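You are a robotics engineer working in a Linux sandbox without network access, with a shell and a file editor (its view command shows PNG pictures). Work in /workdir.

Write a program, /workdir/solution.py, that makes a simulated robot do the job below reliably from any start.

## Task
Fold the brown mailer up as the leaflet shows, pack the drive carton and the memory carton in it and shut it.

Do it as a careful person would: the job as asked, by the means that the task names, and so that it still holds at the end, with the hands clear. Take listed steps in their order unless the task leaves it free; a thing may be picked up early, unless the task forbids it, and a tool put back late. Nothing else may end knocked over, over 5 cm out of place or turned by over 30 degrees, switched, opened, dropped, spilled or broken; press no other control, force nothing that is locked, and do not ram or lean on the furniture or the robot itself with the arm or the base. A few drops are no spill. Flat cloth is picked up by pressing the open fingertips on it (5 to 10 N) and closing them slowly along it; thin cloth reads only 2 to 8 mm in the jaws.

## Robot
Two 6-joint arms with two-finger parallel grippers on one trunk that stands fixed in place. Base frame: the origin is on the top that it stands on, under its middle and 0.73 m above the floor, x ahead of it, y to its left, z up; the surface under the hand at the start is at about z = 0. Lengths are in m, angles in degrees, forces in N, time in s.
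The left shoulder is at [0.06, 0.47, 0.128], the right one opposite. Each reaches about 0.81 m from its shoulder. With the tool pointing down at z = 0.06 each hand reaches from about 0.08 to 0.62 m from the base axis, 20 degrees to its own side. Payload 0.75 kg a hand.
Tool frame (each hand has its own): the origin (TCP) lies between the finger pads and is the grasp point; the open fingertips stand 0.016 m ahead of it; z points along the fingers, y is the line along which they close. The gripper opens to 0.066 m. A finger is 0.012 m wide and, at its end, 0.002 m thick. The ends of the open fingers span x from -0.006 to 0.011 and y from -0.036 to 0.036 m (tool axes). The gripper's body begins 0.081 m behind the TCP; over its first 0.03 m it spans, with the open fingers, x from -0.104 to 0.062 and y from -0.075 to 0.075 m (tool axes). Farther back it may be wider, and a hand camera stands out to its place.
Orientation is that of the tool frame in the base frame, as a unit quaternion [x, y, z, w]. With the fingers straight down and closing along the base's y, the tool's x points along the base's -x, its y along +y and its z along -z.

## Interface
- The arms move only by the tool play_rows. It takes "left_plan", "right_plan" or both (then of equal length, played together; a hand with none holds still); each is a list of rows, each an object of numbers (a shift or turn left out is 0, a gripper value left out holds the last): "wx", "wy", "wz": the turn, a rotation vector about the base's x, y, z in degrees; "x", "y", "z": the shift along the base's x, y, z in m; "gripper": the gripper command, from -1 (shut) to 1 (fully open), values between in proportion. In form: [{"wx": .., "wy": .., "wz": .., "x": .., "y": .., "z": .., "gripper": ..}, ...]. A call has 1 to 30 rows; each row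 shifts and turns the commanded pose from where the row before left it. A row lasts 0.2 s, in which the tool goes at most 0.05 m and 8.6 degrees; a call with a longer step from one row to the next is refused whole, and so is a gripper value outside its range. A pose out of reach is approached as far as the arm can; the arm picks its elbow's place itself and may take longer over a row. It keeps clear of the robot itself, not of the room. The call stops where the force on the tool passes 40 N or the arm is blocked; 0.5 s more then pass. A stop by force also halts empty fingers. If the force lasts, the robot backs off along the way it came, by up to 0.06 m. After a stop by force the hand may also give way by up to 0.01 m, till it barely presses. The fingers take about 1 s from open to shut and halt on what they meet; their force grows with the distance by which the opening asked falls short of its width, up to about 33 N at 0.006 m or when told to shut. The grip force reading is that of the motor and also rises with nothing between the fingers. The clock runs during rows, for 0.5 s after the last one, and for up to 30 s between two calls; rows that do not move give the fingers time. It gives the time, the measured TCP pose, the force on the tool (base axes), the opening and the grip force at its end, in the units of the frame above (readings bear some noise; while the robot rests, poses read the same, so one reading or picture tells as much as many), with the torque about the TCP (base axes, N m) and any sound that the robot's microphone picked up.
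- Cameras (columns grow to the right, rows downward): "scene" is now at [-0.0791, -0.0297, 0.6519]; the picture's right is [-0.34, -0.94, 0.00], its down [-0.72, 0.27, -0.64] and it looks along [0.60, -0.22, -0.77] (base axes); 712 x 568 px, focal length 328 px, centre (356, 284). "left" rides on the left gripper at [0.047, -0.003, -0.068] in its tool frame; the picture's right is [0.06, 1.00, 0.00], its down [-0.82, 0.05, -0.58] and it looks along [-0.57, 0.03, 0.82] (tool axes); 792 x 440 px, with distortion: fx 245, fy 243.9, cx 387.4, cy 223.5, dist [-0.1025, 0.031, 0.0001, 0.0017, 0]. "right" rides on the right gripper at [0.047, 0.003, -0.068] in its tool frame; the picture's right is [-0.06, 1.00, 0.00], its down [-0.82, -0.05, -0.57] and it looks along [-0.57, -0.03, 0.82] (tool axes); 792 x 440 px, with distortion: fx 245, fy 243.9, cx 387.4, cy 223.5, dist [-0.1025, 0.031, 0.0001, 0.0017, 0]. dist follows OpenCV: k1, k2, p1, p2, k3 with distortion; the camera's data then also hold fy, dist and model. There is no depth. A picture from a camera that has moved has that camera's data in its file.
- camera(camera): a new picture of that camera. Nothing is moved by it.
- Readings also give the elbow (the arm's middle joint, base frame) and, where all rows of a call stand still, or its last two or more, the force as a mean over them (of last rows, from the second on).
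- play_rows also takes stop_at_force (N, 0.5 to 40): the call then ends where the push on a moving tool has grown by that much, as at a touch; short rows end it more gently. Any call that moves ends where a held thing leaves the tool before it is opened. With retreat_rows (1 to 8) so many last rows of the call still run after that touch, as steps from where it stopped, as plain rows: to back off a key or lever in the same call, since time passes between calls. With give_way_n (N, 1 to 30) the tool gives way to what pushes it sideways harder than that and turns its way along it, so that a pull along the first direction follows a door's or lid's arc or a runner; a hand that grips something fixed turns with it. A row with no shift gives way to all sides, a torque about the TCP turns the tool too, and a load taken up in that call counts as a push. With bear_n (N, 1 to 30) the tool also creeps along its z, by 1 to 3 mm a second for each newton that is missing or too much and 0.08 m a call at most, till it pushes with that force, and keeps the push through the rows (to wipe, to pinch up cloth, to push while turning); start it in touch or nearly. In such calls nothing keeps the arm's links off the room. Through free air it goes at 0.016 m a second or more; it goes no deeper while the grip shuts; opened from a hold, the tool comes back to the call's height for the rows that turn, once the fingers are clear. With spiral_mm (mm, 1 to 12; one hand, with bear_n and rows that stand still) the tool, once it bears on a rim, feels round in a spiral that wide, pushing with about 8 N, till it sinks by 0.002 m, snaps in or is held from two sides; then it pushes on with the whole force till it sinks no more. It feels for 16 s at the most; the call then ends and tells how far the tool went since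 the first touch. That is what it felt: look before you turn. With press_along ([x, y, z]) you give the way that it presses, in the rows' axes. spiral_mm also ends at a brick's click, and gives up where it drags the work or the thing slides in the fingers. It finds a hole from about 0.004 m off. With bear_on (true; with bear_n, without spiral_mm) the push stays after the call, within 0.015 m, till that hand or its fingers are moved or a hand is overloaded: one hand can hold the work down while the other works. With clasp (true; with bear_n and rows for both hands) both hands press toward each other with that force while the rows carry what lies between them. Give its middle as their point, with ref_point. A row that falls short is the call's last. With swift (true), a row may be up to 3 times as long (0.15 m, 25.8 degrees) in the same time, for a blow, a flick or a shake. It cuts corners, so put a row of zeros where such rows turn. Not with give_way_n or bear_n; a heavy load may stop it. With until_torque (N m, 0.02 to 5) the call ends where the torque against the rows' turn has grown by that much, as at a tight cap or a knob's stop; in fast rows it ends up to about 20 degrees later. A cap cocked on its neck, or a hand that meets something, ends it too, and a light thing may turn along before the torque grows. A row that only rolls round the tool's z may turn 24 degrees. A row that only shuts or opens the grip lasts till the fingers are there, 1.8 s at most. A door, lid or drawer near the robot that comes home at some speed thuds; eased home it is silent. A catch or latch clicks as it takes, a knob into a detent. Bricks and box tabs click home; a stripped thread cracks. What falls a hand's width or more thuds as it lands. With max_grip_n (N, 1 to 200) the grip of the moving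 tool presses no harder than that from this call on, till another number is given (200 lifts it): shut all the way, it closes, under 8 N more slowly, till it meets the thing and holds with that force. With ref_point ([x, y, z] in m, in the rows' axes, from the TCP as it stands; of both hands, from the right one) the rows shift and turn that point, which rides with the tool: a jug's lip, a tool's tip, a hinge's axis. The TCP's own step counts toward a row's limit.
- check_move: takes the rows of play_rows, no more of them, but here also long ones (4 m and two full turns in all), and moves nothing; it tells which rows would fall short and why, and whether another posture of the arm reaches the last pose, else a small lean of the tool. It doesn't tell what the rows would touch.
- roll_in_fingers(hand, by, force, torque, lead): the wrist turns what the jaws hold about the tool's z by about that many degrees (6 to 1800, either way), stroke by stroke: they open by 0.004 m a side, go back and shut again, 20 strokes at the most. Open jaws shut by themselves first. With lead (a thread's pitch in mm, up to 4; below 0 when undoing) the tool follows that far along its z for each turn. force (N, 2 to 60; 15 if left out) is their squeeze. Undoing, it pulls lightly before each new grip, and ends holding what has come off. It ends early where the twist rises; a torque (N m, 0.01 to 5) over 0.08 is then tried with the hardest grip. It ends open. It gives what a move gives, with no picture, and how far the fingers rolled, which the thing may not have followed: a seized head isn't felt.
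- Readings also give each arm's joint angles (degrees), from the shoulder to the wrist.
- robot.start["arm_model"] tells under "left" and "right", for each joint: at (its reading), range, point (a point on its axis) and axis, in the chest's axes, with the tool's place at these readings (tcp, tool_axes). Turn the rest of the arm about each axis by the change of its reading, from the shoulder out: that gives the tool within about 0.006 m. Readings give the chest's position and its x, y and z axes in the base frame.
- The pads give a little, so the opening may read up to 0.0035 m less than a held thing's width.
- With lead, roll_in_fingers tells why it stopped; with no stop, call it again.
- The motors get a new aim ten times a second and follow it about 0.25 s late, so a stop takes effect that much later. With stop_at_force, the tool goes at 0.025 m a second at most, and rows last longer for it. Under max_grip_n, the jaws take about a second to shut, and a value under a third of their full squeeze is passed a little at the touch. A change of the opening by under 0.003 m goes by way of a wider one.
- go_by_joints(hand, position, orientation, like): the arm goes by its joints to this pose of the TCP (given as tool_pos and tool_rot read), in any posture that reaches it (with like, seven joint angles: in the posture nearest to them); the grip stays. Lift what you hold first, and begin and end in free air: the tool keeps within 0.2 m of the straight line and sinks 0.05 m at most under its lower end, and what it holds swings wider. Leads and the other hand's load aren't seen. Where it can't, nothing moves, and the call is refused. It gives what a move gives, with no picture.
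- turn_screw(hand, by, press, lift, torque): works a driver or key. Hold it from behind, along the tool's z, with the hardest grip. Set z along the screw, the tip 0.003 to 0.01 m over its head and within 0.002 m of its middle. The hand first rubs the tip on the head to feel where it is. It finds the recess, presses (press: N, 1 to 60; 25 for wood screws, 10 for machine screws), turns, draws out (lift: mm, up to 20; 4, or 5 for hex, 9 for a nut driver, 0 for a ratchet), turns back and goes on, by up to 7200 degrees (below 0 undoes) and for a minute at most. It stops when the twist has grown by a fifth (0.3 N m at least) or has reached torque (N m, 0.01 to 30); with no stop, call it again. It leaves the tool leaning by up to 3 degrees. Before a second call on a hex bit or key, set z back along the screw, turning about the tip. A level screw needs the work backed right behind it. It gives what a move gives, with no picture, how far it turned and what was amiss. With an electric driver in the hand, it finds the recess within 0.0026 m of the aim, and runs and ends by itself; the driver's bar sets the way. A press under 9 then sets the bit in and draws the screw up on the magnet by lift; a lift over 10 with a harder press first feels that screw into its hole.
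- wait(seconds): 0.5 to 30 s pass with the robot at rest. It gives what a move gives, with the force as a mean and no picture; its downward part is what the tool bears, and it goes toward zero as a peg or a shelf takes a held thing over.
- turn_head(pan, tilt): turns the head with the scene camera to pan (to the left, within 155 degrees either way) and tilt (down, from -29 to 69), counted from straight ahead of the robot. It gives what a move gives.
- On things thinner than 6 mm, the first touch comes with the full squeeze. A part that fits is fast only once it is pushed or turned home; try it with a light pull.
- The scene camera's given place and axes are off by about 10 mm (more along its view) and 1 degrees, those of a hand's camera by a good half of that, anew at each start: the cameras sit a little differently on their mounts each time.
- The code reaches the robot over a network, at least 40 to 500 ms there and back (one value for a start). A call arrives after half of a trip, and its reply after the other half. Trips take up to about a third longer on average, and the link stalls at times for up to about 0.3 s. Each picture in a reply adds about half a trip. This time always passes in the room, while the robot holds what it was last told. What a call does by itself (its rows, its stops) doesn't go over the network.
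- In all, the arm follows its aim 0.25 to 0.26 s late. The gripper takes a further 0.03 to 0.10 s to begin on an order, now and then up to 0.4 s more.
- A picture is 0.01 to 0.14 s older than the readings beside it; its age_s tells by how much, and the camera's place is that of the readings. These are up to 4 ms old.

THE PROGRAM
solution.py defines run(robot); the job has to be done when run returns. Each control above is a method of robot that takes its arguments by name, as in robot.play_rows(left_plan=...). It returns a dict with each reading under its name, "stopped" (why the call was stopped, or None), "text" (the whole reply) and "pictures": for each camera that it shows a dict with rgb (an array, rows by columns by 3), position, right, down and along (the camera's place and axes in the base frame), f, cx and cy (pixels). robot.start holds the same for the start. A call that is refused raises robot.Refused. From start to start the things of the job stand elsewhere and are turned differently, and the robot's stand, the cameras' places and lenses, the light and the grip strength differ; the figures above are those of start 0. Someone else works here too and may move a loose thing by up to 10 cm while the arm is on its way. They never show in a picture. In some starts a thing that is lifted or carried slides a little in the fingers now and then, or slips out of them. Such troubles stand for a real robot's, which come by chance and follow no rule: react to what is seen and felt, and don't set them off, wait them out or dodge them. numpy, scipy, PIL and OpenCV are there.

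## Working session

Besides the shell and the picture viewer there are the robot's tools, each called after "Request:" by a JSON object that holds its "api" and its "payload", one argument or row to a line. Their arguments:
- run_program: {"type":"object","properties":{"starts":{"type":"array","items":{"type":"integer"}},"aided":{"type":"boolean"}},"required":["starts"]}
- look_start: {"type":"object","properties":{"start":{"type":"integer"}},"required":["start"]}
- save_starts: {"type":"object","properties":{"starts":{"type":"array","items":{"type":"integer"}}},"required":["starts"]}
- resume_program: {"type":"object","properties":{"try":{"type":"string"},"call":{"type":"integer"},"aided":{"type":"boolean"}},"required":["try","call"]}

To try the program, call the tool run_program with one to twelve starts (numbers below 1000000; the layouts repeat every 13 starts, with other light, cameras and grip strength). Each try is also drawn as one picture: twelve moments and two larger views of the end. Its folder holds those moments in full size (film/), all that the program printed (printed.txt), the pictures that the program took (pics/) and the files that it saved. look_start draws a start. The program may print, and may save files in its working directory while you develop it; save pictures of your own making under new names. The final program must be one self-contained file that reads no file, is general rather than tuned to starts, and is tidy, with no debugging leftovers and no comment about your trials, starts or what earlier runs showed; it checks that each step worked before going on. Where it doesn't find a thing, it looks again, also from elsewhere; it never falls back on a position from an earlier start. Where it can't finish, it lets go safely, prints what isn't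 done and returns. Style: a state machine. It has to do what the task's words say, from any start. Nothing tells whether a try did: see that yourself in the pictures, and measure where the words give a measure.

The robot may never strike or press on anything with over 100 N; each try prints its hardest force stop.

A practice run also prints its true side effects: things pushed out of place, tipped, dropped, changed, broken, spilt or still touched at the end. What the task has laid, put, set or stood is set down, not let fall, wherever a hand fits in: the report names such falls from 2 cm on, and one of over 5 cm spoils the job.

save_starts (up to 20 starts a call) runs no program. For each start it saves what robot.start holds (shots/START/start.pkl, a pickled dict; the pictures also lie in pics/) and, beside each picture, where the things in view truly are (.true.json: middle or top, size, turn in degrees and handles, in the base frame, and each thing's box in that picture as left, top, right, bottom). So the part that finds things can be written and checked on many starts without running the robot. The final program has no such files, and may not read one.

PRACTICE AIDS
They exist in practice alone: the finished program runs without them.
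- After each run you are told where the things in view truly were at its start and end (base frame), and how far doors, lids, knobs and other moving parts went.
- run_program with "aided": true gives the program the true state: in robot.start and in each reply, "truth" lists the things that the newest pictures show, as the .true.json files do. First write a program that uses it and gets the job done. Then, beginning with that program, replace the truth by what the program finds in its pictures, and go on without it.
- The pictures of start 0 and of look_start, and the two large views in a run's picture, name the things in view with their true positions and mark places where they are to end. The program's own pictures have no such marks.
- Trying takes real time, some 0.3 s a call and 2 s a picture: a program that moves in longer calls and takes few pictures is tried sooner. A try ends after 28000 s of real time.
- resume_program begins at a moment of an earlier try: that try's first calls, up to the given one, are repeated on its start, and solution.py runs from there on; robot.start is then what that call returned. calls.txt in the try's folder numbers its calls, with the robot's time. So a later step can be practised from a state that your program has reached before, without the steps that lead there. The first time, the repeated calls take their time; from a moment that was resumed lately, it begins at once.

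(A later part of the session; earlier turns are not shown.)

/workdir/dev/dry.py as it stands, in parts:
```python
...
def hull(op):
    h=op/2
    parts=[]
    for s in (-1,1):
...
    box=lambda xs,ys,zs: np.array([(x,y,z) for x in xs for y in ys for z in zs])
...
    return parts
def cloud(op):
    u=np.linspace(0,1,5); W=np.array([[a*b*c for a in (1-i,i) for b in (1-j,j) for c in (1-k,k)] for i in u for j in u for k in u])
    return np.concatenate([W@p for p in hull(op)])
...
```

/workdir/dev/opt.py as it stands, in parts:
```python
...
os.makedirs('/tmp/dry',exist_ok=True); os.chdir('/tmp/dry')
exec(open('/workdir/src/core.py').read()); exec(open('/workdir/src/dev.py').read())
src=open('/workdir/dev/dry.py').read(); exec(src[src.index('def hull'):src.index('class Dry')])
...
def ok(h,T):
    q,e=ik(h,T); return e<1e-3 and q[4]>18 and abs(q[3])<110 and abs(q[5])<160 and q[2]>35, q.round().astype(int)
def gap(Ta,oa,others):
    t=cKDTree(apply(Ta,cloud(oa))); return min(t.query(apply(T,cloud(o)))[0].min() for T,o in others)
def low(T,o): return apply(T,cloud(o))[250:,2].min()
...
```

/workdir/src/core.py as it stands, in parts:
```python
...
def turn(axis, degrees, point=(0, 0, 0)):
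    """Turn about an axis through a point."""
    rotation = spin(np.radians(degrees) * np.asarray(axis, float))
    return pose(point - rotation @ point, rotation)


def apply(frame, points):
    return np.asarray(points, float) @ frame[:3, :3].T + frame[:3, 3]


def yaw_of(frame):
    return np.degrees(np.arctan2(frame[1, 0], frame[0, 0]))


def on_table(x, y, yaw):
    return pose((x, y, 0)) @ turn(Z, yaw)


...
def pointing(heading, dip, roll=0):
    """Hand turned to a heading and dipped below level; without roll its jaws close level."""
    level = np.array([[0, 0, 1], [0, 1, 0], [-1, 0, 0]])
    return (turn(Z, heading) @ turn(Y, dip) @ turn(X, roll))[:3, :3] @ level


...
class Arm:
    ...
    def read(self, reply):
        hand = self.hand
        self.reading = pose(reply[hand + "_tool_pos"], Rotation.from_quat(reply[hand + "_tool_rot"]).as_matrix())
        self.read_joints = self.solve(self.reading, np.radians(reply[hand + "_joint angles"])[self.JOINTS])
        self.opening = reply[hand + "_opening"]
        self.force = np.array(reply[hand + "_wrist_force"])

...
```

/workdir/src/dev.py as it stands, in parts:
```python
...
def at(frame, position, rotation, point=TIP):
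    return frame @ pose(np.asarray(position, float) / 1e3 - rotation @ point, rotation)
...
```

```bash
cd /workdir
cat > src/blank.py <<'E'


# ---------------------------------------------------------------- the mailer
# Box frame: origin under the middle of the floor, x toward the front wall, y to the left; mm.
# A side is +1 (left) or -1 (right).

def rectangle(x0, x1, y0, y1):
    return [(x0, y0), (x1, y0), (x1, y1), (x0, y1)]


def panels():
    """Each panel of the flat blank: the panel it hangs on, its crease's axis and place, its outline."""
    table = {
        "floor": (None, X, (0, 0), rectangle(-59, 59, -98, 98)),
        "front": ("floor", -Y, (59, 0), rectangle(59, 122, -95, 95)),
        "back": ("floor", Y, (-59, 0), rectangle(-122, -59, -95, 95)),
        "lid": ("back", Y, (-122, 0), rectangle(-236.3, -122, -86.8, 86.8)),
        "flap": ("lid", Y, (-236.3, 0), rectangle(-294, -236.3, -82, 82)),
    }
    ear = [(62, 95), (120, 95), (120, 124), (105, 149), (62, 149)]
    wing = [(-124, 86.8), (-124, 92), (-132, 111), (-147, 127), (-168, 141), (-212, 141), (-230, 88)]
    for side in (1, -1):
        for name, parent, crease, outline in (
                ("front ear", "front", 95, ear),
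                ("back ear", "back", 95, [(-x, y) for x, y in ear]),
                ("wing", "lid", 86.8, wing),
                ("outer", "floor", 98, rectangle(-59, 59, 98, 161)),
                ("top", ("outer", side), 161, rectangle(-57, 57, 161, 168)),
                ("inner", ("top", side), 168, [(-56, 168), (56, 168), (54, 230), (-54, 230)])):
            table[name, side] = (parent, side * X, (0, side * crease), [(x, side * y) for x, y in outline])
    return table


PANELS = panels()


def folded(name, angles):
    """Carries a panel from the flat blank to where the creases' angles put it (in m)."""
    parent, axis, crease, _ = PANELS[name]
    own = turn(axis, angles.get(name, 0), np.array([*crease, 1.5]) / 1000)
    return own if parent is None else folded(parent, angles) @ own
E
cat > dev/x.sh <<'E'
#!/bin/bash
cat /workdir/src/core.py /workdir/src/blank.py /workdir/src/dev.py - > /workdir/solution.py; python3 -m py_compile /workdir/solution.py
E
sed -i "s#exec(open('/workdir/src/dev.py').read())#exec(open('/workdir/src/blank.py').read()); exec(open('/workdir/src/dev.py').read())#" dev/opt.py
cat >> dev/opt.py <<'E'
def card(angles,skip=()):
    P=[];N=[]
    for n,(_,_,_,o) in PANELS.items():
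        if n in skip: continue
        o=np.array(o,np.float32); g=[(x,y,1.5) for x in np.arange(o[:,0].min(),o[:,0].max()+1,4.) for y in np.arange(o[:,1].min(),o[:,1].max()+1,4.) if cv2.pointPolygonTest(o,(float(x),float(y)),False)>=0]
        P.append(apply(folded(n,angles),np.array(g)/1e3)); N+=[n]*len(g)
    return np.concatenate(P),N
def dense(op,skip_tip=0):
    u=np.linspace(0,1,9); W=np.array([[a*b*c for a in (1-i,i) for b in (1-j,j) for c in (1-k,k)] for i in u for j in u for k in u])
    C=np.concatenate([W@p for p in hull(op)]); N=np.repeat(['finger-','finger+','rail','d405','cam','wrist'],len(W)); k=C[:,2]<.016-skip_tip+1e-9
    return C[k],N[k]
def cgap(T,op,B,angles,skip=(),skip_tip=.02):
    P,N=card(angles,skip); C,M=dense(op,skip_tip); d,i=cKDTree(apply(B,P)).query(apply(T,C)); j=d.argmin(); return '%.0f %s/%s'%(d[j]*1e3,M[j],N[i[j]])
E
cat >> src/dev.py <<'E'
MIR = np.diag([1., -1, 1, 1])
def mir(T, side): return T if side < 0 else MIR @ T @ MIR
I4 = np.eye(4)
E
cat > /tmp/o.py <<'E'
exec(open('/workdir/dev/opt.py').read())
def Jframe(b): return turn(-Y,b,np.array([-.059,0,.0015]))
def wall(B,gamma,y,r): return B@folded('front',{'front':gamma})@at(I4,(59+r,y,1.5),pointing(180,0,90))
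for B in (on_table(.30,0,15),on_table(.31,0,0)):
    print('box',B[:2,3],yaw_of(B))
    Rs=[]
    for b,ga in ((0,90),(30,60),(60,30),(95,0),(130,0),(0,132)):
        T=wall(B@Jframe(b),ga,-40,10); print(b,ga,ok('right',T),'post',np.hypot(*apply(T,cloud(0))[:,:2].T).min().round(3))
        if 0<b<100: Rs.append((T,0))
    P,N=card({'back':98,'front':0},skip=('back','lid','flap',('wing',1),('wing',-1),('back ear',1),('back ear',-1))); tr=cKDTree(apply(B@Jframe(98),P))
    out=[]
    for hd,d,r in itertools.product(range(-90,1,15),(45,50,55,60),range(-90,91,30)):
        T=at(B,(-92,10,5),pointing(hd,d,r)); C=apply(T,cloud(0)); out.append((min(gap(T,0,Rs),tr.query(C[250:])[0].min(),low(T,0),np.hypot(*C[:,:2].T).min()-.03),hd,d,r,T))
    out.sort(key=lambda x:-x[0])
    for g_,hd,d,r,T in out[:8]: print(round(g_*1e3),hd,d,r,ok('left',T))
E
python3 /tmp/o.py
```

```text
box [0.3 0. ] 14.999999999999998
0 90 (np.True_, array([ 56,  45,  59,   0,  76, -49])) post 0.29
30 60 (np.True_, array([ 57,  39,  58,   0,  83, -48])) post 0.275
60 30 (np.True_, array([ 60,  30,  65,   0,  85, -45])) post 0.235
95 0 (np.True_, array([ 68,  18,  82,  -4,  77, -36])) post 0.164
130 0 (np.True_, array([ 93,   9, 112, -47,  60,  13])) post 0.034
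0 132 (np.True_, array([ 69,  31,  97, -58,  40,   6])) post 0.154
14 -60 55 -60 (np.True_, array([ 81,  24, 107, -47,  27, 134]))
14 -60 50 30 (np.True_, array([ 83,  24, 110, -63,  26,  60]))
11 -45 45 90 (np.True_, array([ 88,  28, 106, -67,  41,  19]))
10 -60 60 -60 (np.True_, array([ 80,  24, 104, -33,  31, 120]))
10 -60 55 30 (np.True_, array([ 81,  24, 107, -46,  28,  44]))
8 -60 45 30 (np.True_, array([ 84,  24, 113, -79,  27,  78]))
7 -60 50 -60 (np.True_, array([ 82,  23, 111, -63,  26, 151]))
7 0 50 60 (np.True_, array([ 88,  44,  71, -40,  79,  56]))
box [0.3 0. ] 0.0
0 90 (np.True_, array([ 54,  42,  65,   0,  74, -36])) post 0.294
30 60 (np.True_, array([ 56,  37,  62,   0,  81, -34])) post 0.279
60 30 (np.True_, array([ 60,  30,  65,   0,  85, -30])) post 0.236
95 0 (np.True_, array([ 70,  21,  77,  -5,  80, -20])) post 0.155
130 0 (np.True_, array([ 94,  20,  94, -42,  74,  19])) post 0.003
0 132 (np.True_, array([ 70,  34,  92, -53,  52,  13])) post 0.152
14 -30 45 90 (np.True_, array([ 86,  25, 112, -71,  39,  23]))
14 -60 55 -60 (np.False_, array([ 74,  19, 116, -36,  14, 107]))
14 -60 50 30 (np.False_, array([ 76,  18, 119, -71,  11,  53]))
11 -30 45 60 (np.True_, array([ 86,  25, 111, -71,  39,  52]))
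11 -45 45 90 (np.True_, array([ 82,  21, 119, -86,  25,  24]))
10 -60 60 -60 (np.True_, array([ 74,  20, 112, -20,  21,  90]))
10 -60 55 30 (np.False_, array([ 75,  19, 115, -36,  14,  18]))
9 -30 45 30 (np.True_, array([ 86,  25, 112, -71,  38,  82]))
```

```bash
cd /workdir; ls; ls src dev runs; cat src/core.py
```

```text
__pycache__
dev
pics
runs
shots
solution.py
src
start0
dev:
an1.py
cal1.py
cal2.py
cal2_011_start10.pkl
cal2_011_start8.pkl
cal3.py
cal_011_start10.pkl
cal_011_start8.pkl
dry.py
fit0.py
fit1.py
fr1.pkl
fr1.py
fr2.py
gen_cal.py
geo.py
kin.py
lg.sh
lib0.py
m.py
mk.sh
mos.npy
opt.py
rect.py
stiff.py
tips.py
x.sh

runs:
002_start0
003_start0
004_start0
005_start8
006_start8
007_start8
008_start8
009_start8
010_start8
011_start10
011_start8
012_start8
013_start8
014_start8
015_start8
016_start8
017_start8
018_start8
019_start8
020_start8
021_start8
022_start8
023_start8
024_start8
025_start8
026_start8
027_start8

src:
blank.py
core.py
dev.py
"""Folds a flat mailer into a box, packs two cartons in it and shuts it, with two arms."""
import cv2
import numpy as np
from scipy.ndimage import map_coordinates
from scipy.optimize import least_squares
from scipy.spatial.transform import Rotation

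HANDS = ("left", "right")
X, Y, Z = np.eye(3)


class Failed(Exception):
    """A step did not do what it should."""


# ---------------------------------------------------------------- poses (4 x 4 matrices)

def spin(vector):
    """Rotation matrix of a rotation vector in radians."""
    return cv2.Rodrigues(np.asarray(vector, float))[0]


def spin_of(matrix):
    return Rotation.from_matrix(matrix).as_rotvec()


def pose(position=(0, 0, 0), rotation=np.eye(3)):
    result = np.eye(4)
    result[:3, :3], result[:3, 3] = rotation, position
    return result


def turn(axis, degrees, point=(0, 0, 0)):
    """Turn about an axis through a point."""
    rotation = spin(np.radians(degrees) * np.asarray(axis, float))
    return pose(point - rotation @ point, rotation)


def apply(frame, points):
    return np.asarray(points, float) @ frame[:3, :3].T + frame[:3, 3]


def yaw_of(frame):
    return np.degrees(np.arctan2(frame[1, 0], frame[0, 0]))


def on_table(x, y, yaw):
    return pose((x, y, 0)) @ turn(Z, yaw)


def cos_sin(degrees):
    return np.cos(np.radians(degrees)), np.sin(np.radians(degrees))


def pointing(heading, dip, roll=0):
    """Hand turned to a heading and dipped below level; without roll its jaws close level."""
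    level = np.array([[0, 0, 1], [0, 1, 0], [-1, 0, 0]])
    return (turn(Z, heading) @ turn(Y, dip) @ turn(X, roll))[:3, :3] @ level


def between(a, b, share, point):
    """Pose on the way from a to b, along which the given tool point runs straight."""
    rotation = spin(share * spin_of(b[:3, :3] @ a[:3, :3].T)) @ a[:3, :3]
    return pose(apply(a, point) * (1 - share) + apply(b, point) * share - rotation @ point, rotation)


# ---------------------------------------------------------------- arms

TIP = np.array([0.003, 0, 0.016])
OPEN = 0.066


class Arm:
    """Kinematics of one arm, with the errors of its readings and the lag of its soft joints."""
    JOINTS = [0, 1, 3, 4, 5, 6]
    FRICTION = np.radians([0.15, 0.8, 0.65, 0.25, 0.3, 0.15])

    def __init__(self, hand, start):
        model, self.hand = start["arm_model"][hand], hand
        chest = pose(start["chest position"], np.transpose(start["chest axes"]))
        axes = np.array(model["axis"], float)[self.JOINTS] @ chest[:3, :3].T
        self.axes = axes / np.linalg.norm(axes, axis=1)[:, None]
        self.points = apply(chest, np.array(model["point"])[self.JOINTS])
        self.zero = np.radians(model["at"])[self.JOINTS]
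        self.range = np.radians(model["range"])[self.JOINTS]
        self.rest = chest @ pose(model["tcp"], Rotation.from_matrix(np.transpose(model["tool_axes"])).as_matrix())
        self.offset = np.zeros(6)       # true joint angles less the read ones
        self.lag = np.zeros(6)          # read joint angles less the commanded ones, friction aside
        self.sense = np.zeros(6)        # the way each joint last turned
        self.read(start)
        self.command = self.reading
        self.aim = self.joints

    def chain(self, joints):
        """Tool pose and Jacobian."""
        frame, axes, points = np.eye(4), [], []
        for axis, point, angle in zip(self.axes, self.points, joints - self.zero):
            axes.append(frame[:3, :3] @ axis)
            points.append(apply(frame, point))
            frame = frame @ turn(axis, np.degrees(angle), point)
        frame = frame @ self.rest
        return frame, np.c_[np.cross(axes, frame[:3, 3] - points), axes].T

    def solve(self, goal, joints):
        """Joint angles near the given ones that bring the tool to the goal."""
        for _ in range(30):
            frame, jacobian = self.chain(joints)
            error = np.r_[goal[:3, 3] - frame[:3, 3], spin_of(goal[:3, :3] @ frame[:3, :3].T)]
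            if np.abs(error).max() < 2e-5:
                break
            step = np.linalg.solve(jacobian.T @ jacobian + 1e-5 * np.eye(6), jacobian.T @ error)
            joints = np.clip(joints + step / max(1, np.abs(step).max() / 0.4), *self.range.T)
        return joints

    def read(self, reply):
        hand = self.hand
        self.reading = pose(reply[hand + "_tool_pos"], Rotation.from_quat(reply[hand + "_tool_rot"]).as_matrix())
        self.read_joints = self.solve(self.reading, np.radians(reply[hand + "_joint angles"])[self.JOINTS])
        self.opening = reply[hand + "_opening"]
        self.force = np.array(reply[hand + "_wrist_force"])

    @property
    def joints(self):
        return self.read_joints + self.offset

    @property
    def tool(self):
        return self.chain(self.joints)[0]

    @property
    def goal(self):
        return self.chain(self.aim)[0]

    def learn_lag(self):
        """Take the present shortfall of a free hand as the lag to be made up for."""
        commanded = self.solve(self.command, self.read_joints)
        self.lag = self.read_joints - commanded + self.FRICTION * self.sense
        self.aim = self.joints

    def row_to(self, goal, haste):
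        """The next row of a plan: it leads the goal by the lag and the friction."""
        joints = self.solve(goal, self.aim)
        self.sense = np.clip(self.sense + np.clip((joints - self.aim) / np.radians(0.12), -haste, haste), -1, 1)
        self.aim = joints
        command = self.chain(joints - self.offset - self.lag + self.FRICTION * self.sense)[0]
        shift = command[:3, 3] - self.command[:3, 3]
        twist = np.degrees(spin_of(command[:3, :3] @ self.command[:3, :3].T))
        shift /= max(1, np.linalg.norm(shift) / 0.049)
        twist /= max(1, np.linalg.norm(twist) / 8.5)
        self.command = pose(self.command[:3, 3] + shift, spin(np.radians(twist)) @ self.command[:3, :3])
        return dict(zip(("x", "y", "z", "wx", "wy", "wz"), map(float, np.r_[shift, twist])))


class Rig:
    """Both arms, moved in true coordinates."""

    def __init__(self, robot):
        self.robot = robot
        self.arms = {hand: Arm(hand, robot.start) for hand in HANDS}
        self.reply = robot.start

    def call(self, name, **arguments):
        reply = getattr(self.robot, name)(**arguments)
        if "left_tool_pos" in reply:
            self.reply = reply
            for arm in self.arms.values():
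                arm.read(reply)
        return reply

    def move(self, paths, speed=0.15, grip=None, free=True, hold=0, **options):
        """Lead the hands through their lists of poses in step. Returns why it was stopped, or None."""
        grip = grip or {}
        paths = {hand: list(path) if isinstance(path, list) else [path] for hand, path in paths.items()}
        for hand in paths:
            if free is True or hand in (free or ()):
                self.arms[hand].learn_lag()
        last = {hand: self.arms[hand].goal for hand in paths}
        plans = {hand: [] for hand in {*paths, *grip}}
        for index in range(max(map(len, paths.values()), default=0)):
            goals = {hand: path[min(index, len(path) - 1)] for hand, path in paths.items()}
            shift = max(np.linalg.norm(apply(goals[hand], TIP) - apply(last[hand], TIP)) for hand in paths)
            twist = max(np.linalg.norm(spin_of(goals[hand][:3, :3] @ last[hand][:3, :3].T)) for hand in paths)
            count = int(max(shift / (0.2 * speed), np.degrees(twist) / min(6.5, 2 + 40 * speed))) + 1
            for step in range(1, count + 1):
                for hand in paths:
                    goal = between(last[hand], goals[hand], step / count, TIP)
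                    plans[hand].append(self.arms[hand].row_to(goal, haste=40 * speed))
            last = goals
        length = max(max(map(len, plans.values())) + hold, 1)
        for hand, plan in plans.items():
            plan += [{"x": 0.0} for _ in range(length - len(plan))]
            if hand in grip:
                plan[0]["gripper"] = float(2 * grip[hand] / OPEN - 1)
        for first in range(0, length, 30):
            rows = {hand + "_plan": plan[first:first + 30] for hand, plan in plans.items()}
            reply = self.call("play_rows", **rows, **options)
            stopped = reply["stopped"] or ("out of reach" if "out of reach" in reply["text"] else None)
            if stopped:
                for hand in plans:
                    arm = self.arms[hand]
                    arm.command, arm.aim = arm.reading, arm.joints
                return stopped
        return None

    def miss(self, hand, goal):
        return np.linalg.norm(apply(goal, TIP) - apply(self.arms[hand].tool, TIP))

    def place(self, paths, tolerance=0.0015, **options):
        """Move free hands, then correct them until they stand where they should."""
        stopped = self.move(paths, **options)
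        goals = {hand: path[-1] if isinstance(path, list) else path for hand, path in paths.items()}
        for _ in range(4):
            off = {hand: goal for hand, goal in goals.items() if self.miss(hand, goal) > tolerance}
            if stopped or not off:
                break
            stopped = self.move(off)
        return stopped
```

```bash
cd /workdir; cat src/blank.py src/dev.py; cat dev/x.sh dev/dry.py dev/opt.py dev/lg.sh dev/m.py
```

```text
# ---------------------------------------------------------------- the mailer
# Box frame: origin under the middle of the floor, x toward the front wall, y to the left; mm.
# A side is +1 (left) or -1 (right).

def rectangle(x0, x1, y0, y1):
    return [(x0, y0), (x1, y0), (x1, y1), (x0, y1)]


def panels():
    """Each panel of the flat blank: the panel it hangs on, its crease's axis and place, its outline."""
    table = {
        "floor": (None, X, (0, 0), rectangle(-59, 59, -98, 98)),
        "front": ("floor", -Y, (59, 0), rectangle(59, 122, -95, 95)),
        "back": ("floor", Y, (-59, 0), rectangle(-122, -59, -95, 95)),
        "lid": ("back", Y, (-122, 0), rectangle(-236.3, -122, -86.8, 86.8)),
        "flap": ("lid", Y, (-236.3, 0), rectangle(-294, -236.3, -82, 82)),
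    }
    ear = [(62, 95), (120, 95), (120, 124), (105, 149), (62, 149)]
    wing = [(-124, 86.8), (-124, 92), (-132, 111), (-147, 127), (-168, 141), (-212, 141), (-230, 88)]
    for side in (1, -1):
        for name, parent, crease, outline in (
                ("front ear", "front", 95, ear),
                ("back ear", "back", 95, [(-x, y) for x, y in ear]),
                ("wing", "lid", 86.8, wing),
                ("outer", "floor", 98, rectangle(-59, 59, 98, 161)),
                ("top", ("outer", side), 161, rectangle(-57, 57, 161, 168)),
                ("inner", ("top", side), 168, [(-56, 168), (56, 168), (54, 230), (-54, 230)])):
            table[name, side] = (parent, side * X, (0, side * crease), [(x, side * y) for x, y in outline])
    return table


PANELS = panels()


def folded(name, angles):
    """Carries a panel from the flat blank to where the creases' angles put it (in m)."""
    parent, axis, crease, _ = PANELS[name]
    own = turn(axis, angles.get(name, 0), np.array([*crease, 1.5]) / 1000)
    return own if parent is None else folded(parent, angles) @ own


# ---------------------------------------------------------------- DEV ONLY
import pickle, os, sys
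np.set_printoptions(precision=1, suppress=True, linewidth=200)
LOG = open('log.txt', 'w')
def log(*a): print(*a, file=LOG, flush=True)
SHORT = {'front wall':'F','back wall':'B','lid':'Lid','tuck flap':'Flap'}
def short(n):
    n = n[13:]
    if n in SHORT: return SHORT[n]
    w = n.split(); s = {'left': 'r', 'right': 'l'}.get(w[0])
    return (s + '.' + {'inner wall':'in','wall top':'top','outer wall':'S','front ear':'fe','back ear':'be'}.get(' '.join(w[1:]), ' '.join(w[1:]))) if s else n
class DevRig(Rig):
    n = 0; truth = []; box = np.eye(4)
    def call(self, name, **a):
        r = Rig.call(self, name, **a); self.n += 1
        if r.get('truth'): self.truth = r['truth']
        s = [l for l in r['text'].split('\n') if 'sound' in l or 'hear' in l or 'commanded' in l or 'reach' in l]
        if r['stopped'] or s: log(self.n, '!!', r['stopped'] or '', s if not r['stopped'] else [l for l in s if r['stopped'][:20] not in l])
        return r
    def st(self, tag, hands=HANDS):
        inv = np.linalg.inv(self.box); out = []
        for h in hands:
            a = self.arms[h]; p = apply(inv @ a.tool, TIP) * 1e3; g = apply(inv @ a.goal, TIP) * 1e3
            out += [h[0].upper(), p, 'e', p - g, 'F', (a.force @ self.box[:3, :3]).round().astype(int), 'o%.1f' % (a.opening * 1e3)]
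        log(self.n, tag, *out)
    def q(self, h): log('   q', h, np.degrees(self.arms[h].joints).round())
    def see(self, *cams):
        for c in cams or ['scene']:
            r = self.call('camera', camera=c)
        log(self.n, 'see', ' '.join('%s=%.0f' % (short(t['name']), t['now']) for t in self.truth if abs(t.get('now', 0)) > 1.4), *['box %d %d %d y%d t%d' % (*np.round(np.array(t['centre']) * 1e3), t['yaw'] - 90, t['tilt']) for t in self.truth if t['name'] == 'brown mailer'])
        self.save(self.n, True)
        return r['pictures'][c]
    def true_box(self):
        d = {t['name'][13:]: t for t in self.truth}
        a, b = (np.array(d[s + ' outer wall']['pivot']) for s in ('left', 'right')); c = (a + b) / 2
        self.box = on_table(c[0], c[1], np.degrees(np.arctan2(*(b - a)[1::-1])) - 90); return self.box
    def save(self, tag, quiet=False):
        pickle.dump({**{k: v for k, v in self.__dict__.items() if k not in ('robot', 'reply')}, 'arms': {h: a.__dict__ for h, a in self.arms.items()}}, open('ck_%s.pkl' % tag, 'wb'))
        if not quiet: log(self.n, 'CHECKPOINT', tag)
    @classmethod
    def load(cls, robot, run, tag):
        import glob
        self = cls.__new__(cls); self.__dict__.update(pickle.load(open(glob.glob('/workdir/runs/%03d_*/ck_%s.pkl' % (run, tag))[0], 'rb'))); self.robot = robot
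        for h, d in self.arms.items(): self.arms[h] = Arm.__new__(Arm); self.arms[h].__dict__.update(d)
        return self
def cal8(rig):
    for h, o in (('left', [-0.3,0.8,-0.9,-1.1,2.5,-0.3]), ('right', [-0.2,0.4,-0.5,-0.4,1.0,-2.5])):
        rig.arms[h].offset = np.radians(o); rig.arms[h].aim = rig.arms[h].joints
def at(frame, position, rotation, point=TIP):
    return frame @ pose(np.asarray(position, float) / 1e3 - rotation @ point, rotation)
def finger(side, opening=OPEN): return TIP + [0, side * (opening / 2 + 0.001), 0]
def Fw(a, s=1): return turn(-s * Y, a, np.array([s * 59, 0, 1.5]))
def Ear(a, e, s=1, side=-1): return Fw(a, s) @ turn(side * X, e, np.array([0, side * 95, 1.5]))
def Sw(a, side=-1): return turn(side * X, a, np.array([0, side * 98, 1.5]))
def Roll(a, r, side=-1): return Sw(a, side) @ turn(side * X, r / 2, np.array([0, side * 161, 1.5])) @ turn(side * X, r / 2, np.array([0, side * 168, 1.5]))

def drag_to(g, x, y, yaw):
    g.see(); B = g.true_box()
    def both(B, z): return {'left': at(B, (0, 75, z), pointing(-80 - yaw_of(B) * .7, 66)), 'right': at(B, (0, -75, z), pointing(80 - yaw_of(B) * .7, 66))}
    for i in range(6):
        d = np.array([x - B[0, 3], y - B[1, 3], yaw - yaw_of(B)])
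        if np.all(np.abs(d) < [.008, .008, 3]): break
        G = on_table(*(np.array([B[0, 3], B[1, 3], yaw_of(B)]) + 1.25 * d))
        g.place(both(B, 25), tolerance=.004, grip={'left': 0, 'right': 0}); g.move(both(B, -2), speed=.04); g.move(both(G, -2), speed=.05, free=False); g.move(both(G, 25), speed=.05, free=False); g.see(); B = g.true_box()
    return B

def sync(g, *hands):
    for h in hands: a = g.arms[h]; a.command, a.aim = a.reading, a.joints
def rows(v, n): return [dict(zip('xyz', map(float, v)))] * n
DRY = 'dry' in os.getcwd()
MIR = np.diag([1., -1, 1, 1])
def mir(T, side): return T if side < 0 else MIR @ T @ MIR
I4 = np.eye(4)
#!/bin/bash
cat /workdir/src/core.py /workdir/src/blank.py /workdir/src/dev.py - > /workdir/solution.py; python3 -m py_compile /workdir/solution.py
#!/usr/bin/env python3
"""dry run of solution.py on a perfect robot: reach, wrist singularity, hand clearance"""
import sys,os,pickle,glob,numpy as np
from scipy.spatial.transform import Rotation as Rot
os.makedirs('/tmp/dry',exist_ok=True); os.chdir('/tmp/dry'); sys.path.insert(0,'/workdir')
import solution as S
def hull(op):
    h=op/2
    parts=[]
    for s in (-1,1):
        parts.append(np.array([(x,s*y,z) for z,xs,ys in ((.016,(-.003,.009),(h,h+.002)),(-.06,(-.028,.028),(h,h+.034))) for x in xs for y in ys]))
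    box=lambda xs,ys,zs: np.array([(x,y,z) for x in xs for y in ys for z in zs])
    parts+=[box((-.02,.02),(-.075,.075),(-.072,-.108)),box((-.125,-.07),(-.023,.023),(-.08,-.135)),box((.03,.062),(-.012,.012),(-.06,-.09)),box((-.035,.035),(-.035,.035),(-.108,-.26))]
    return parts
def cloud(op):
    u=np.linspace(0,1,5); W=np.array([[a*b*c for a in (1-i,i) for b in (1-j,j) for c in (1-k,k)] for i in u for j in u for k in u])
    return np.concatenate([W@p for p in hull(op)])
from scipy.spatial import cKDTree
class Dry:
    Refused=RuntimeError
    def __init__(s): s.start=pickle.load(open('/workdir/shots/8/start.pkl','rb')); s.rig=None
    def __getattr__(s,n): return lambda **a: dict(text='',stopped=None,pictures={a.get('camera'):None})
def call(self,name,**a):
    self.n+=1
    if name=='play_rows':
        rows={h:a.get(h+'_plan') for h in S.HANDS}; n=max(len(r or []) for r in rows.values()); pitch={}; res={}; gap=1; low={}
        for h in S.HANDS:
            arm=self.arms[h]
            if not hasattr(arm,'sim'): arm.sim=arm.reading.copy()
        for i in range(n):
            C={}
            for h in S.HANDS:
                arm=self.arms[h]
                if rows[h]:
                    r=rows[h][i]; g=lambda *k: np.array([r.get(x,0.) for x in k])
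                    arm.sim=S.pose(arm.sim[:3,3]+g('x','y','z'),S.spin(np.radians(g('wx','wy','wz')))@arm.sim[:3,:3])
                    if 'gripper' in r: arm.opening=(r['gripper']+1)/2*.066
                    arm.read_joints=arm.solve(arm.sim,arm.read_joints); arm.reading=arm.chain(arm.read_joints)[0]
                    pitch[h]=min(pitch.get(h,999),abs(np.degrees(arm.read_joints[4])))
                C[h]=S.apply(arm.tool,cloud(arm.opening)); low[h]=min(low.get(h,1),C[h][250:,2].min())
            gap=min(gap,cKDTree(C['left']).query(C['right'])[0].min())
        w=[]
        for h in pitch:
            arm=self.arms[h]; q=np.degrees(arm.read_joints); m=np.minimum(q-np.degrees(arm.range[:,0]),np.degrees(arm.range[:,1])-q)
            if pitch[h]<14: w.append('%s pitch %.0f'%(h,pitch[h]))
            if m.min()<5 or q[2]>165: w.append('%s limit %s'%(h,q.round()))
            if low[h]<.012: w.append('%s body low %.0f'%(h,low[h]*1e3))
        if gap<.02: w.append('gap %.0f'%(gap*1e3))
        if w: S.log(self.n,'WARN',*w)
    return dict(text='',stopped=None,pictures={a.get('camera'):None})
S.DevRig.call=call; S.Arm.FRICTION=S.Arm.FRICTION*0
S.DevRig.true_box=lambda self:self.box
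S.DevRig.see=lambda self,*a:None
S.DevRig.save=lambda self,*a:None
_l=S.DevRig.load.__func__
def load(cls,*a):
    g=_l(cls,*a)
    for arm in g.arms.values(): arm.command=arm.reading; arm.lag=arm.lag*0; arm.aim=arm.joints
    return g
S.DevRig.load=classmethod(load)
_st=S.DevRig.st
def st(self,tag,hands=S.HANDS):
    S.log(self.n,tag,*[x for h in hands for x in (h[0],np.degrees(self.arms[h].joints).round().astype(int))])
S.DevRig.st=st; S.DevRig.q=lambda *a:None
S.run(Dry()); print(open('log.txt').read() if len(sys.argv)>1 else ''.join(l for l in open('log.txt') if 'WARN' in l) or 'ok')
"""helpers to choose hand orientations offline"""
import sys,os,pickle,itertools,numpy as np
os.makedirs('/tmp/dry',exist_ok=True); os.chdir('/tmp/dry')
exec(open('/workdir/src/core.py').read()); exec(open('/workdir/src/blank.py').read()); exec(open('/workdir/src/dev.py').read())
src=open('/workdir/dev/dry.py').read(); exec(src[src.index('def hull'):src.index('class Dry')])
ST=pickle.load(open('/workdir/shots/8/start.pkl','rb')); ARM={h:Arm(h,ST) for h in HANDS}
def ik(h,T):
    a=ARM[h]; p=T[:3,3]; best=None
    for q6 in (0,-100,100):
        q0=a.read_joints.copy(); q0[5]=np.radians(q6); q0[3]=0; q0[4]=1; q0[2]=1.4; q0[1]=.3
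        q=a.solve(T,q0); F=a.chain(q)[0]; e=np.linalg.norm(F[:3,3]-p)+np.linalg.norm(F[:3,:3]-T[:3,:3])*.1
        if best is None or e<best[1]-1e-4: best=(np.degrees(q),e)
        if e<1e-3: break
    return best
def ok(h,T):
    q,e=ik(h,T); return e<1e-3 and q[4]>18 and abs(q[3])<110 and abs(q[5])<160 and q[2]>35, q.round().astype(int)
def gap(Ta,oa,others):
    t=cKDTree(apply(Ta,cloud(oa))); return min(t.query(apply(T,cloud(o)))[0].min() for T,o in others)
def low(T,o): return apply(T,cloud(o))[250:,2].min()
def search(h,B,p,others,op=0,point=TIP,heads=range(-180,180,15),dips=range(45,91,10),rolls=range(-90,91,30),n=8):
    out=[]
    for hd,d,r in itertools.product(heads,dips,rolls):
        T=at(B,p,pointing(hd,d,r),point); g=gap(T,op,others); 
        if g>.015 and low(T,op)>.02: out.append((g,hd,d,r,T))
    out.sort(key=lambda x:-x[0]); k=0
    for g,hd,d,r,T in out:
        o,q=ok(h,T)
        if o:
            print('gap %.0f low %.0f'%(g*1e3,low(T,op)*1e3),(hd,d,r),q); k+=1
            if k>=n: break
def card(angles,skip=()):
    P=[];N=[]
    for n,(_,_,_,o) in PANELS.items():
        if n in skip: continue
        o=np.array(o,np.float32); g=[(x,y,1.5) for x in np.arange(o[:,0].min(),o[:,0].max()+1,4.) for y in np.arange(o[:,1].min(),o[:,1].max()+1,4.) if cv2.pointPolygonTest(o,(float(x),float(y)),False)>=0]
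        P.append(apply(folded(n,angles),np.array(g)/1e3)); N+=[n]*len(g)
    return np.concatenate(P),N
def dense(op,skip_tip=0):
    u=np.linspace(0,1,9); W=np.array([[a*b*c for a in (1-i,i) for b in (1-j,j) for c in (1-k,k)] for i in u for j in u for k in u])
    C=np.concatenate([W@p for p in hull(op)]); N=np.repeat(['finger-','finger+','rail','d405','cam','wrist'],len(W)); k=C[:,2]<.016-skip_tip+1e-9
    return C[k],N[k]
def cgap(T,op,B,angles,skip=(),skip_tip=.02):
    P,N=card(angles,skip); C,M=dense(op,skip_tip); d,i=cKDTree(apply(B,P)).query(apply(T,C)); j=d.argmin(); return '%.0f %s/%s'%(d[j]*1e3,M[j],N[i[j]])
#!/bin/bash
d=$(ls -d /workdir/runs/* | tail -1); cat $d/log.txt | grep -E "${1:-.}" | sed "s/  */ /g; s/(the readings are from after the stop); the commanded pose is now the measured one//"; grep -A12 Traceback $d/printed.txt
#!/usr/bin/env python3
"""montage: m.py run cols scale names...  (name may end in :x0,y0,x1,y1)"""
import sys,glob
from PIL import Image,ImageDraw
run=sorted(glob.glob('/workdir/runs/*'))[-1] if sys.argv[1]=='-' else glob.glob('/workdir/runs/%03d_*'%int(sys.argv[1]))[0]
cols=int(sys.argv[2]); sc=float(sys.argv[3]); ims=[]
allf=sorted(glob.glob(run+'/pics/*.png'))
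for a in sys.argv[4:]:
    n,_,box=a.partition(':')
    if n[0] in 'slr' :
        cam={'s':'scene','l':'left','r':'right'}[n[0]]; fs=[f for f in allf if f.endswith(cam+'.png') and '/000_' not in f]
        if len(n)>1:
            if '~' in n: i,j=n[1:].split('~'); fs=fs[int(i) if i else None:int(j) if j else None]
            else: fs=[fs[int(n[1:])]]
    else: fs=glob.glob(run+'/pics/%03d_*.png'%int(n))
    for f in fs:
        im=Image.open(f).convert('RGB')
        if box: im=im.crop(tuple(map(int,box.split(','))))
        im=im.resize((int(im.width*sc),int(im.height*sc)),Image.LANCZOS); ImageDraw.Draw(im).text((3,3),f.split('/')[-1][:-4],fill=(255,255,0)); ims.append(im)
w=max(i.width for i in ims); h=max(i.height for i in ims)
W=Image.new('RGB',(w*min(cols,len(ims)),h*((len(ims)+cols-1)//cols)))
for j,im in enumerate(ims): W.paste(im,(w*(j%cols),h*(j//cols)))
W.save('/workdir/pics/a.png'); print(W.size)
```

```bash
cd /workdir; sed -n '/^def sync/,$p' solution.py; dev/lg.sh; ls runs/025_start8 runs/026_start8 runs/027_start8
```

```text
def sync(g, *hands):
    for h in hands: a = g.arms[h]; a.command, a.aim = a.reading, a.joints
def rows(v, n): return [dict(zip('xyz', map(float, v)))] * n
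DRY = 'dry' in os.getcwd()
import time
def run(robot):
    g=DevRig.load(robot,26,151); B=g.true_box()
    V=lambda d: pointing(180,d,90); y=-30
    for top,dwell,n in ((132,0,1),(132,0,3),(132,1,1),(132,2,1),(132,6,1)):
        log('---',top,dwell,n,time.time()%1000)
        g.place({'right':at(B,(83,y,12),V(90))}); g.move({'right':at(B,(83,y,-2),V(90))},speed=.04); g.move({'right':at(B,(57,y,-2),V(90))},speed=.025,grip={'right':0},free=False,hold=4)
        for i in range(n):
            if i: g.move({'right':at(B,(57,y,-2),V(80))},speed=.1,free=False)
            g.move({'right':at(B,(57,y,-4),V(top))},speed=.1,free=False)
        g.see()
        for i in range(dwell): g.call('wait',seconds=30)
        g.move({'right':at(B,(57,y,-2),V(90))},speed=.1,free=False)
        g.move({'right':at(B,(63,y,14),V(90))},speed=.025,grip={'right':.066},free=False,hold=2); g.see(); g.call('wait',seconds=30); g.see(); B=g.true_box()
--- 132 0 1 727.6286942958832
156 see F=122 B=2 box 220 37 4 y-20 t2
159 see F=67 box 218 32 2 y-21 t0
161 see F=67 box 218 32 2 y-21 t0
--- 132 0 3 759.6867747306824
171 see F=126 box 218 42 2 y-20 t0
174 see F=71 box 216 38 2 y-21 t0
176 see F=71 box 216 38 2 y-21 t0
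--- 132 1 1 800.9593887329102
183 see F=123 B=2 box 215 48 4 y-19 t2
187 see F=74 box 214 43 2 y-20 t0
189 see F=74 box 214 43 2 y-20 t0
--- 132 2 1 867.4785587787628
197 see F=123 B=2 box 214 55 3 y-20 t2
202 see F=75 box 214 51 2 y-20 t0
204 see F=75 box 214 51 2 y-20 t0
--- 132 6 1 971.0374746322632
210 see F=122 B=3 box 212 63 5 y-20 t3
219 see F=76 box 212 59 2 y-21 t0
221 see F=76 box 212 59 2 y-21 t0
runs/025_start8:
calls.txt
ck_103.pkl
ck_105.pkl
ck_108.pkl
ck_110.pkl
ck_114.pkl
ck_118.pkl
ck_120.pkl
ck_124.pkl
ck_127.pkl
ck_129.pkl
ck_133.pkl
ck_136.pkl
ck_138.pkl
ck_142.pkl
ck_146.pkl
ck_148.pkl
ck_77.pkl
ck_80.pkl
ck_82.pkl
ck_90.pkl
ck_92.pkl
ck_95.pkl
film
film.png
log.txt
pics
printed.txt
solution.py

runs/026_start8:
calls.txt
ck_101.pkl
ck_103.pkl
ck_107.pkl
ck_109.pkl
ck_114.pkl
ck_119.pkl
ck_121.pkl
ck_130.pkl
ck_134.pkl
ck_136.pkl
ck_145.pkl
ck_149.pkl
ck_151.pkl
ck_156.pkl
ck_161.pkl
ck_163.pkl
ck_99.pkl
film
film.png
log.txt
pics
printed.txt
solution.py

runs/027_start8:
calls.txt
ck_156.pkl
ck_159.pkl
ck_161.pkl
ck_171.pkl
ck_174.pkl
ck_176.pkl
ck_183.pkl
ck_187.pkl
ck_189.pkl
ck_197.pkl
ck_202.pkl
ck_204.pkl
ck_210.pkl
ck_219.pkl
ck_221.pkl
film
film.png
log.txt
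pics
printed.txt
solution.py
```

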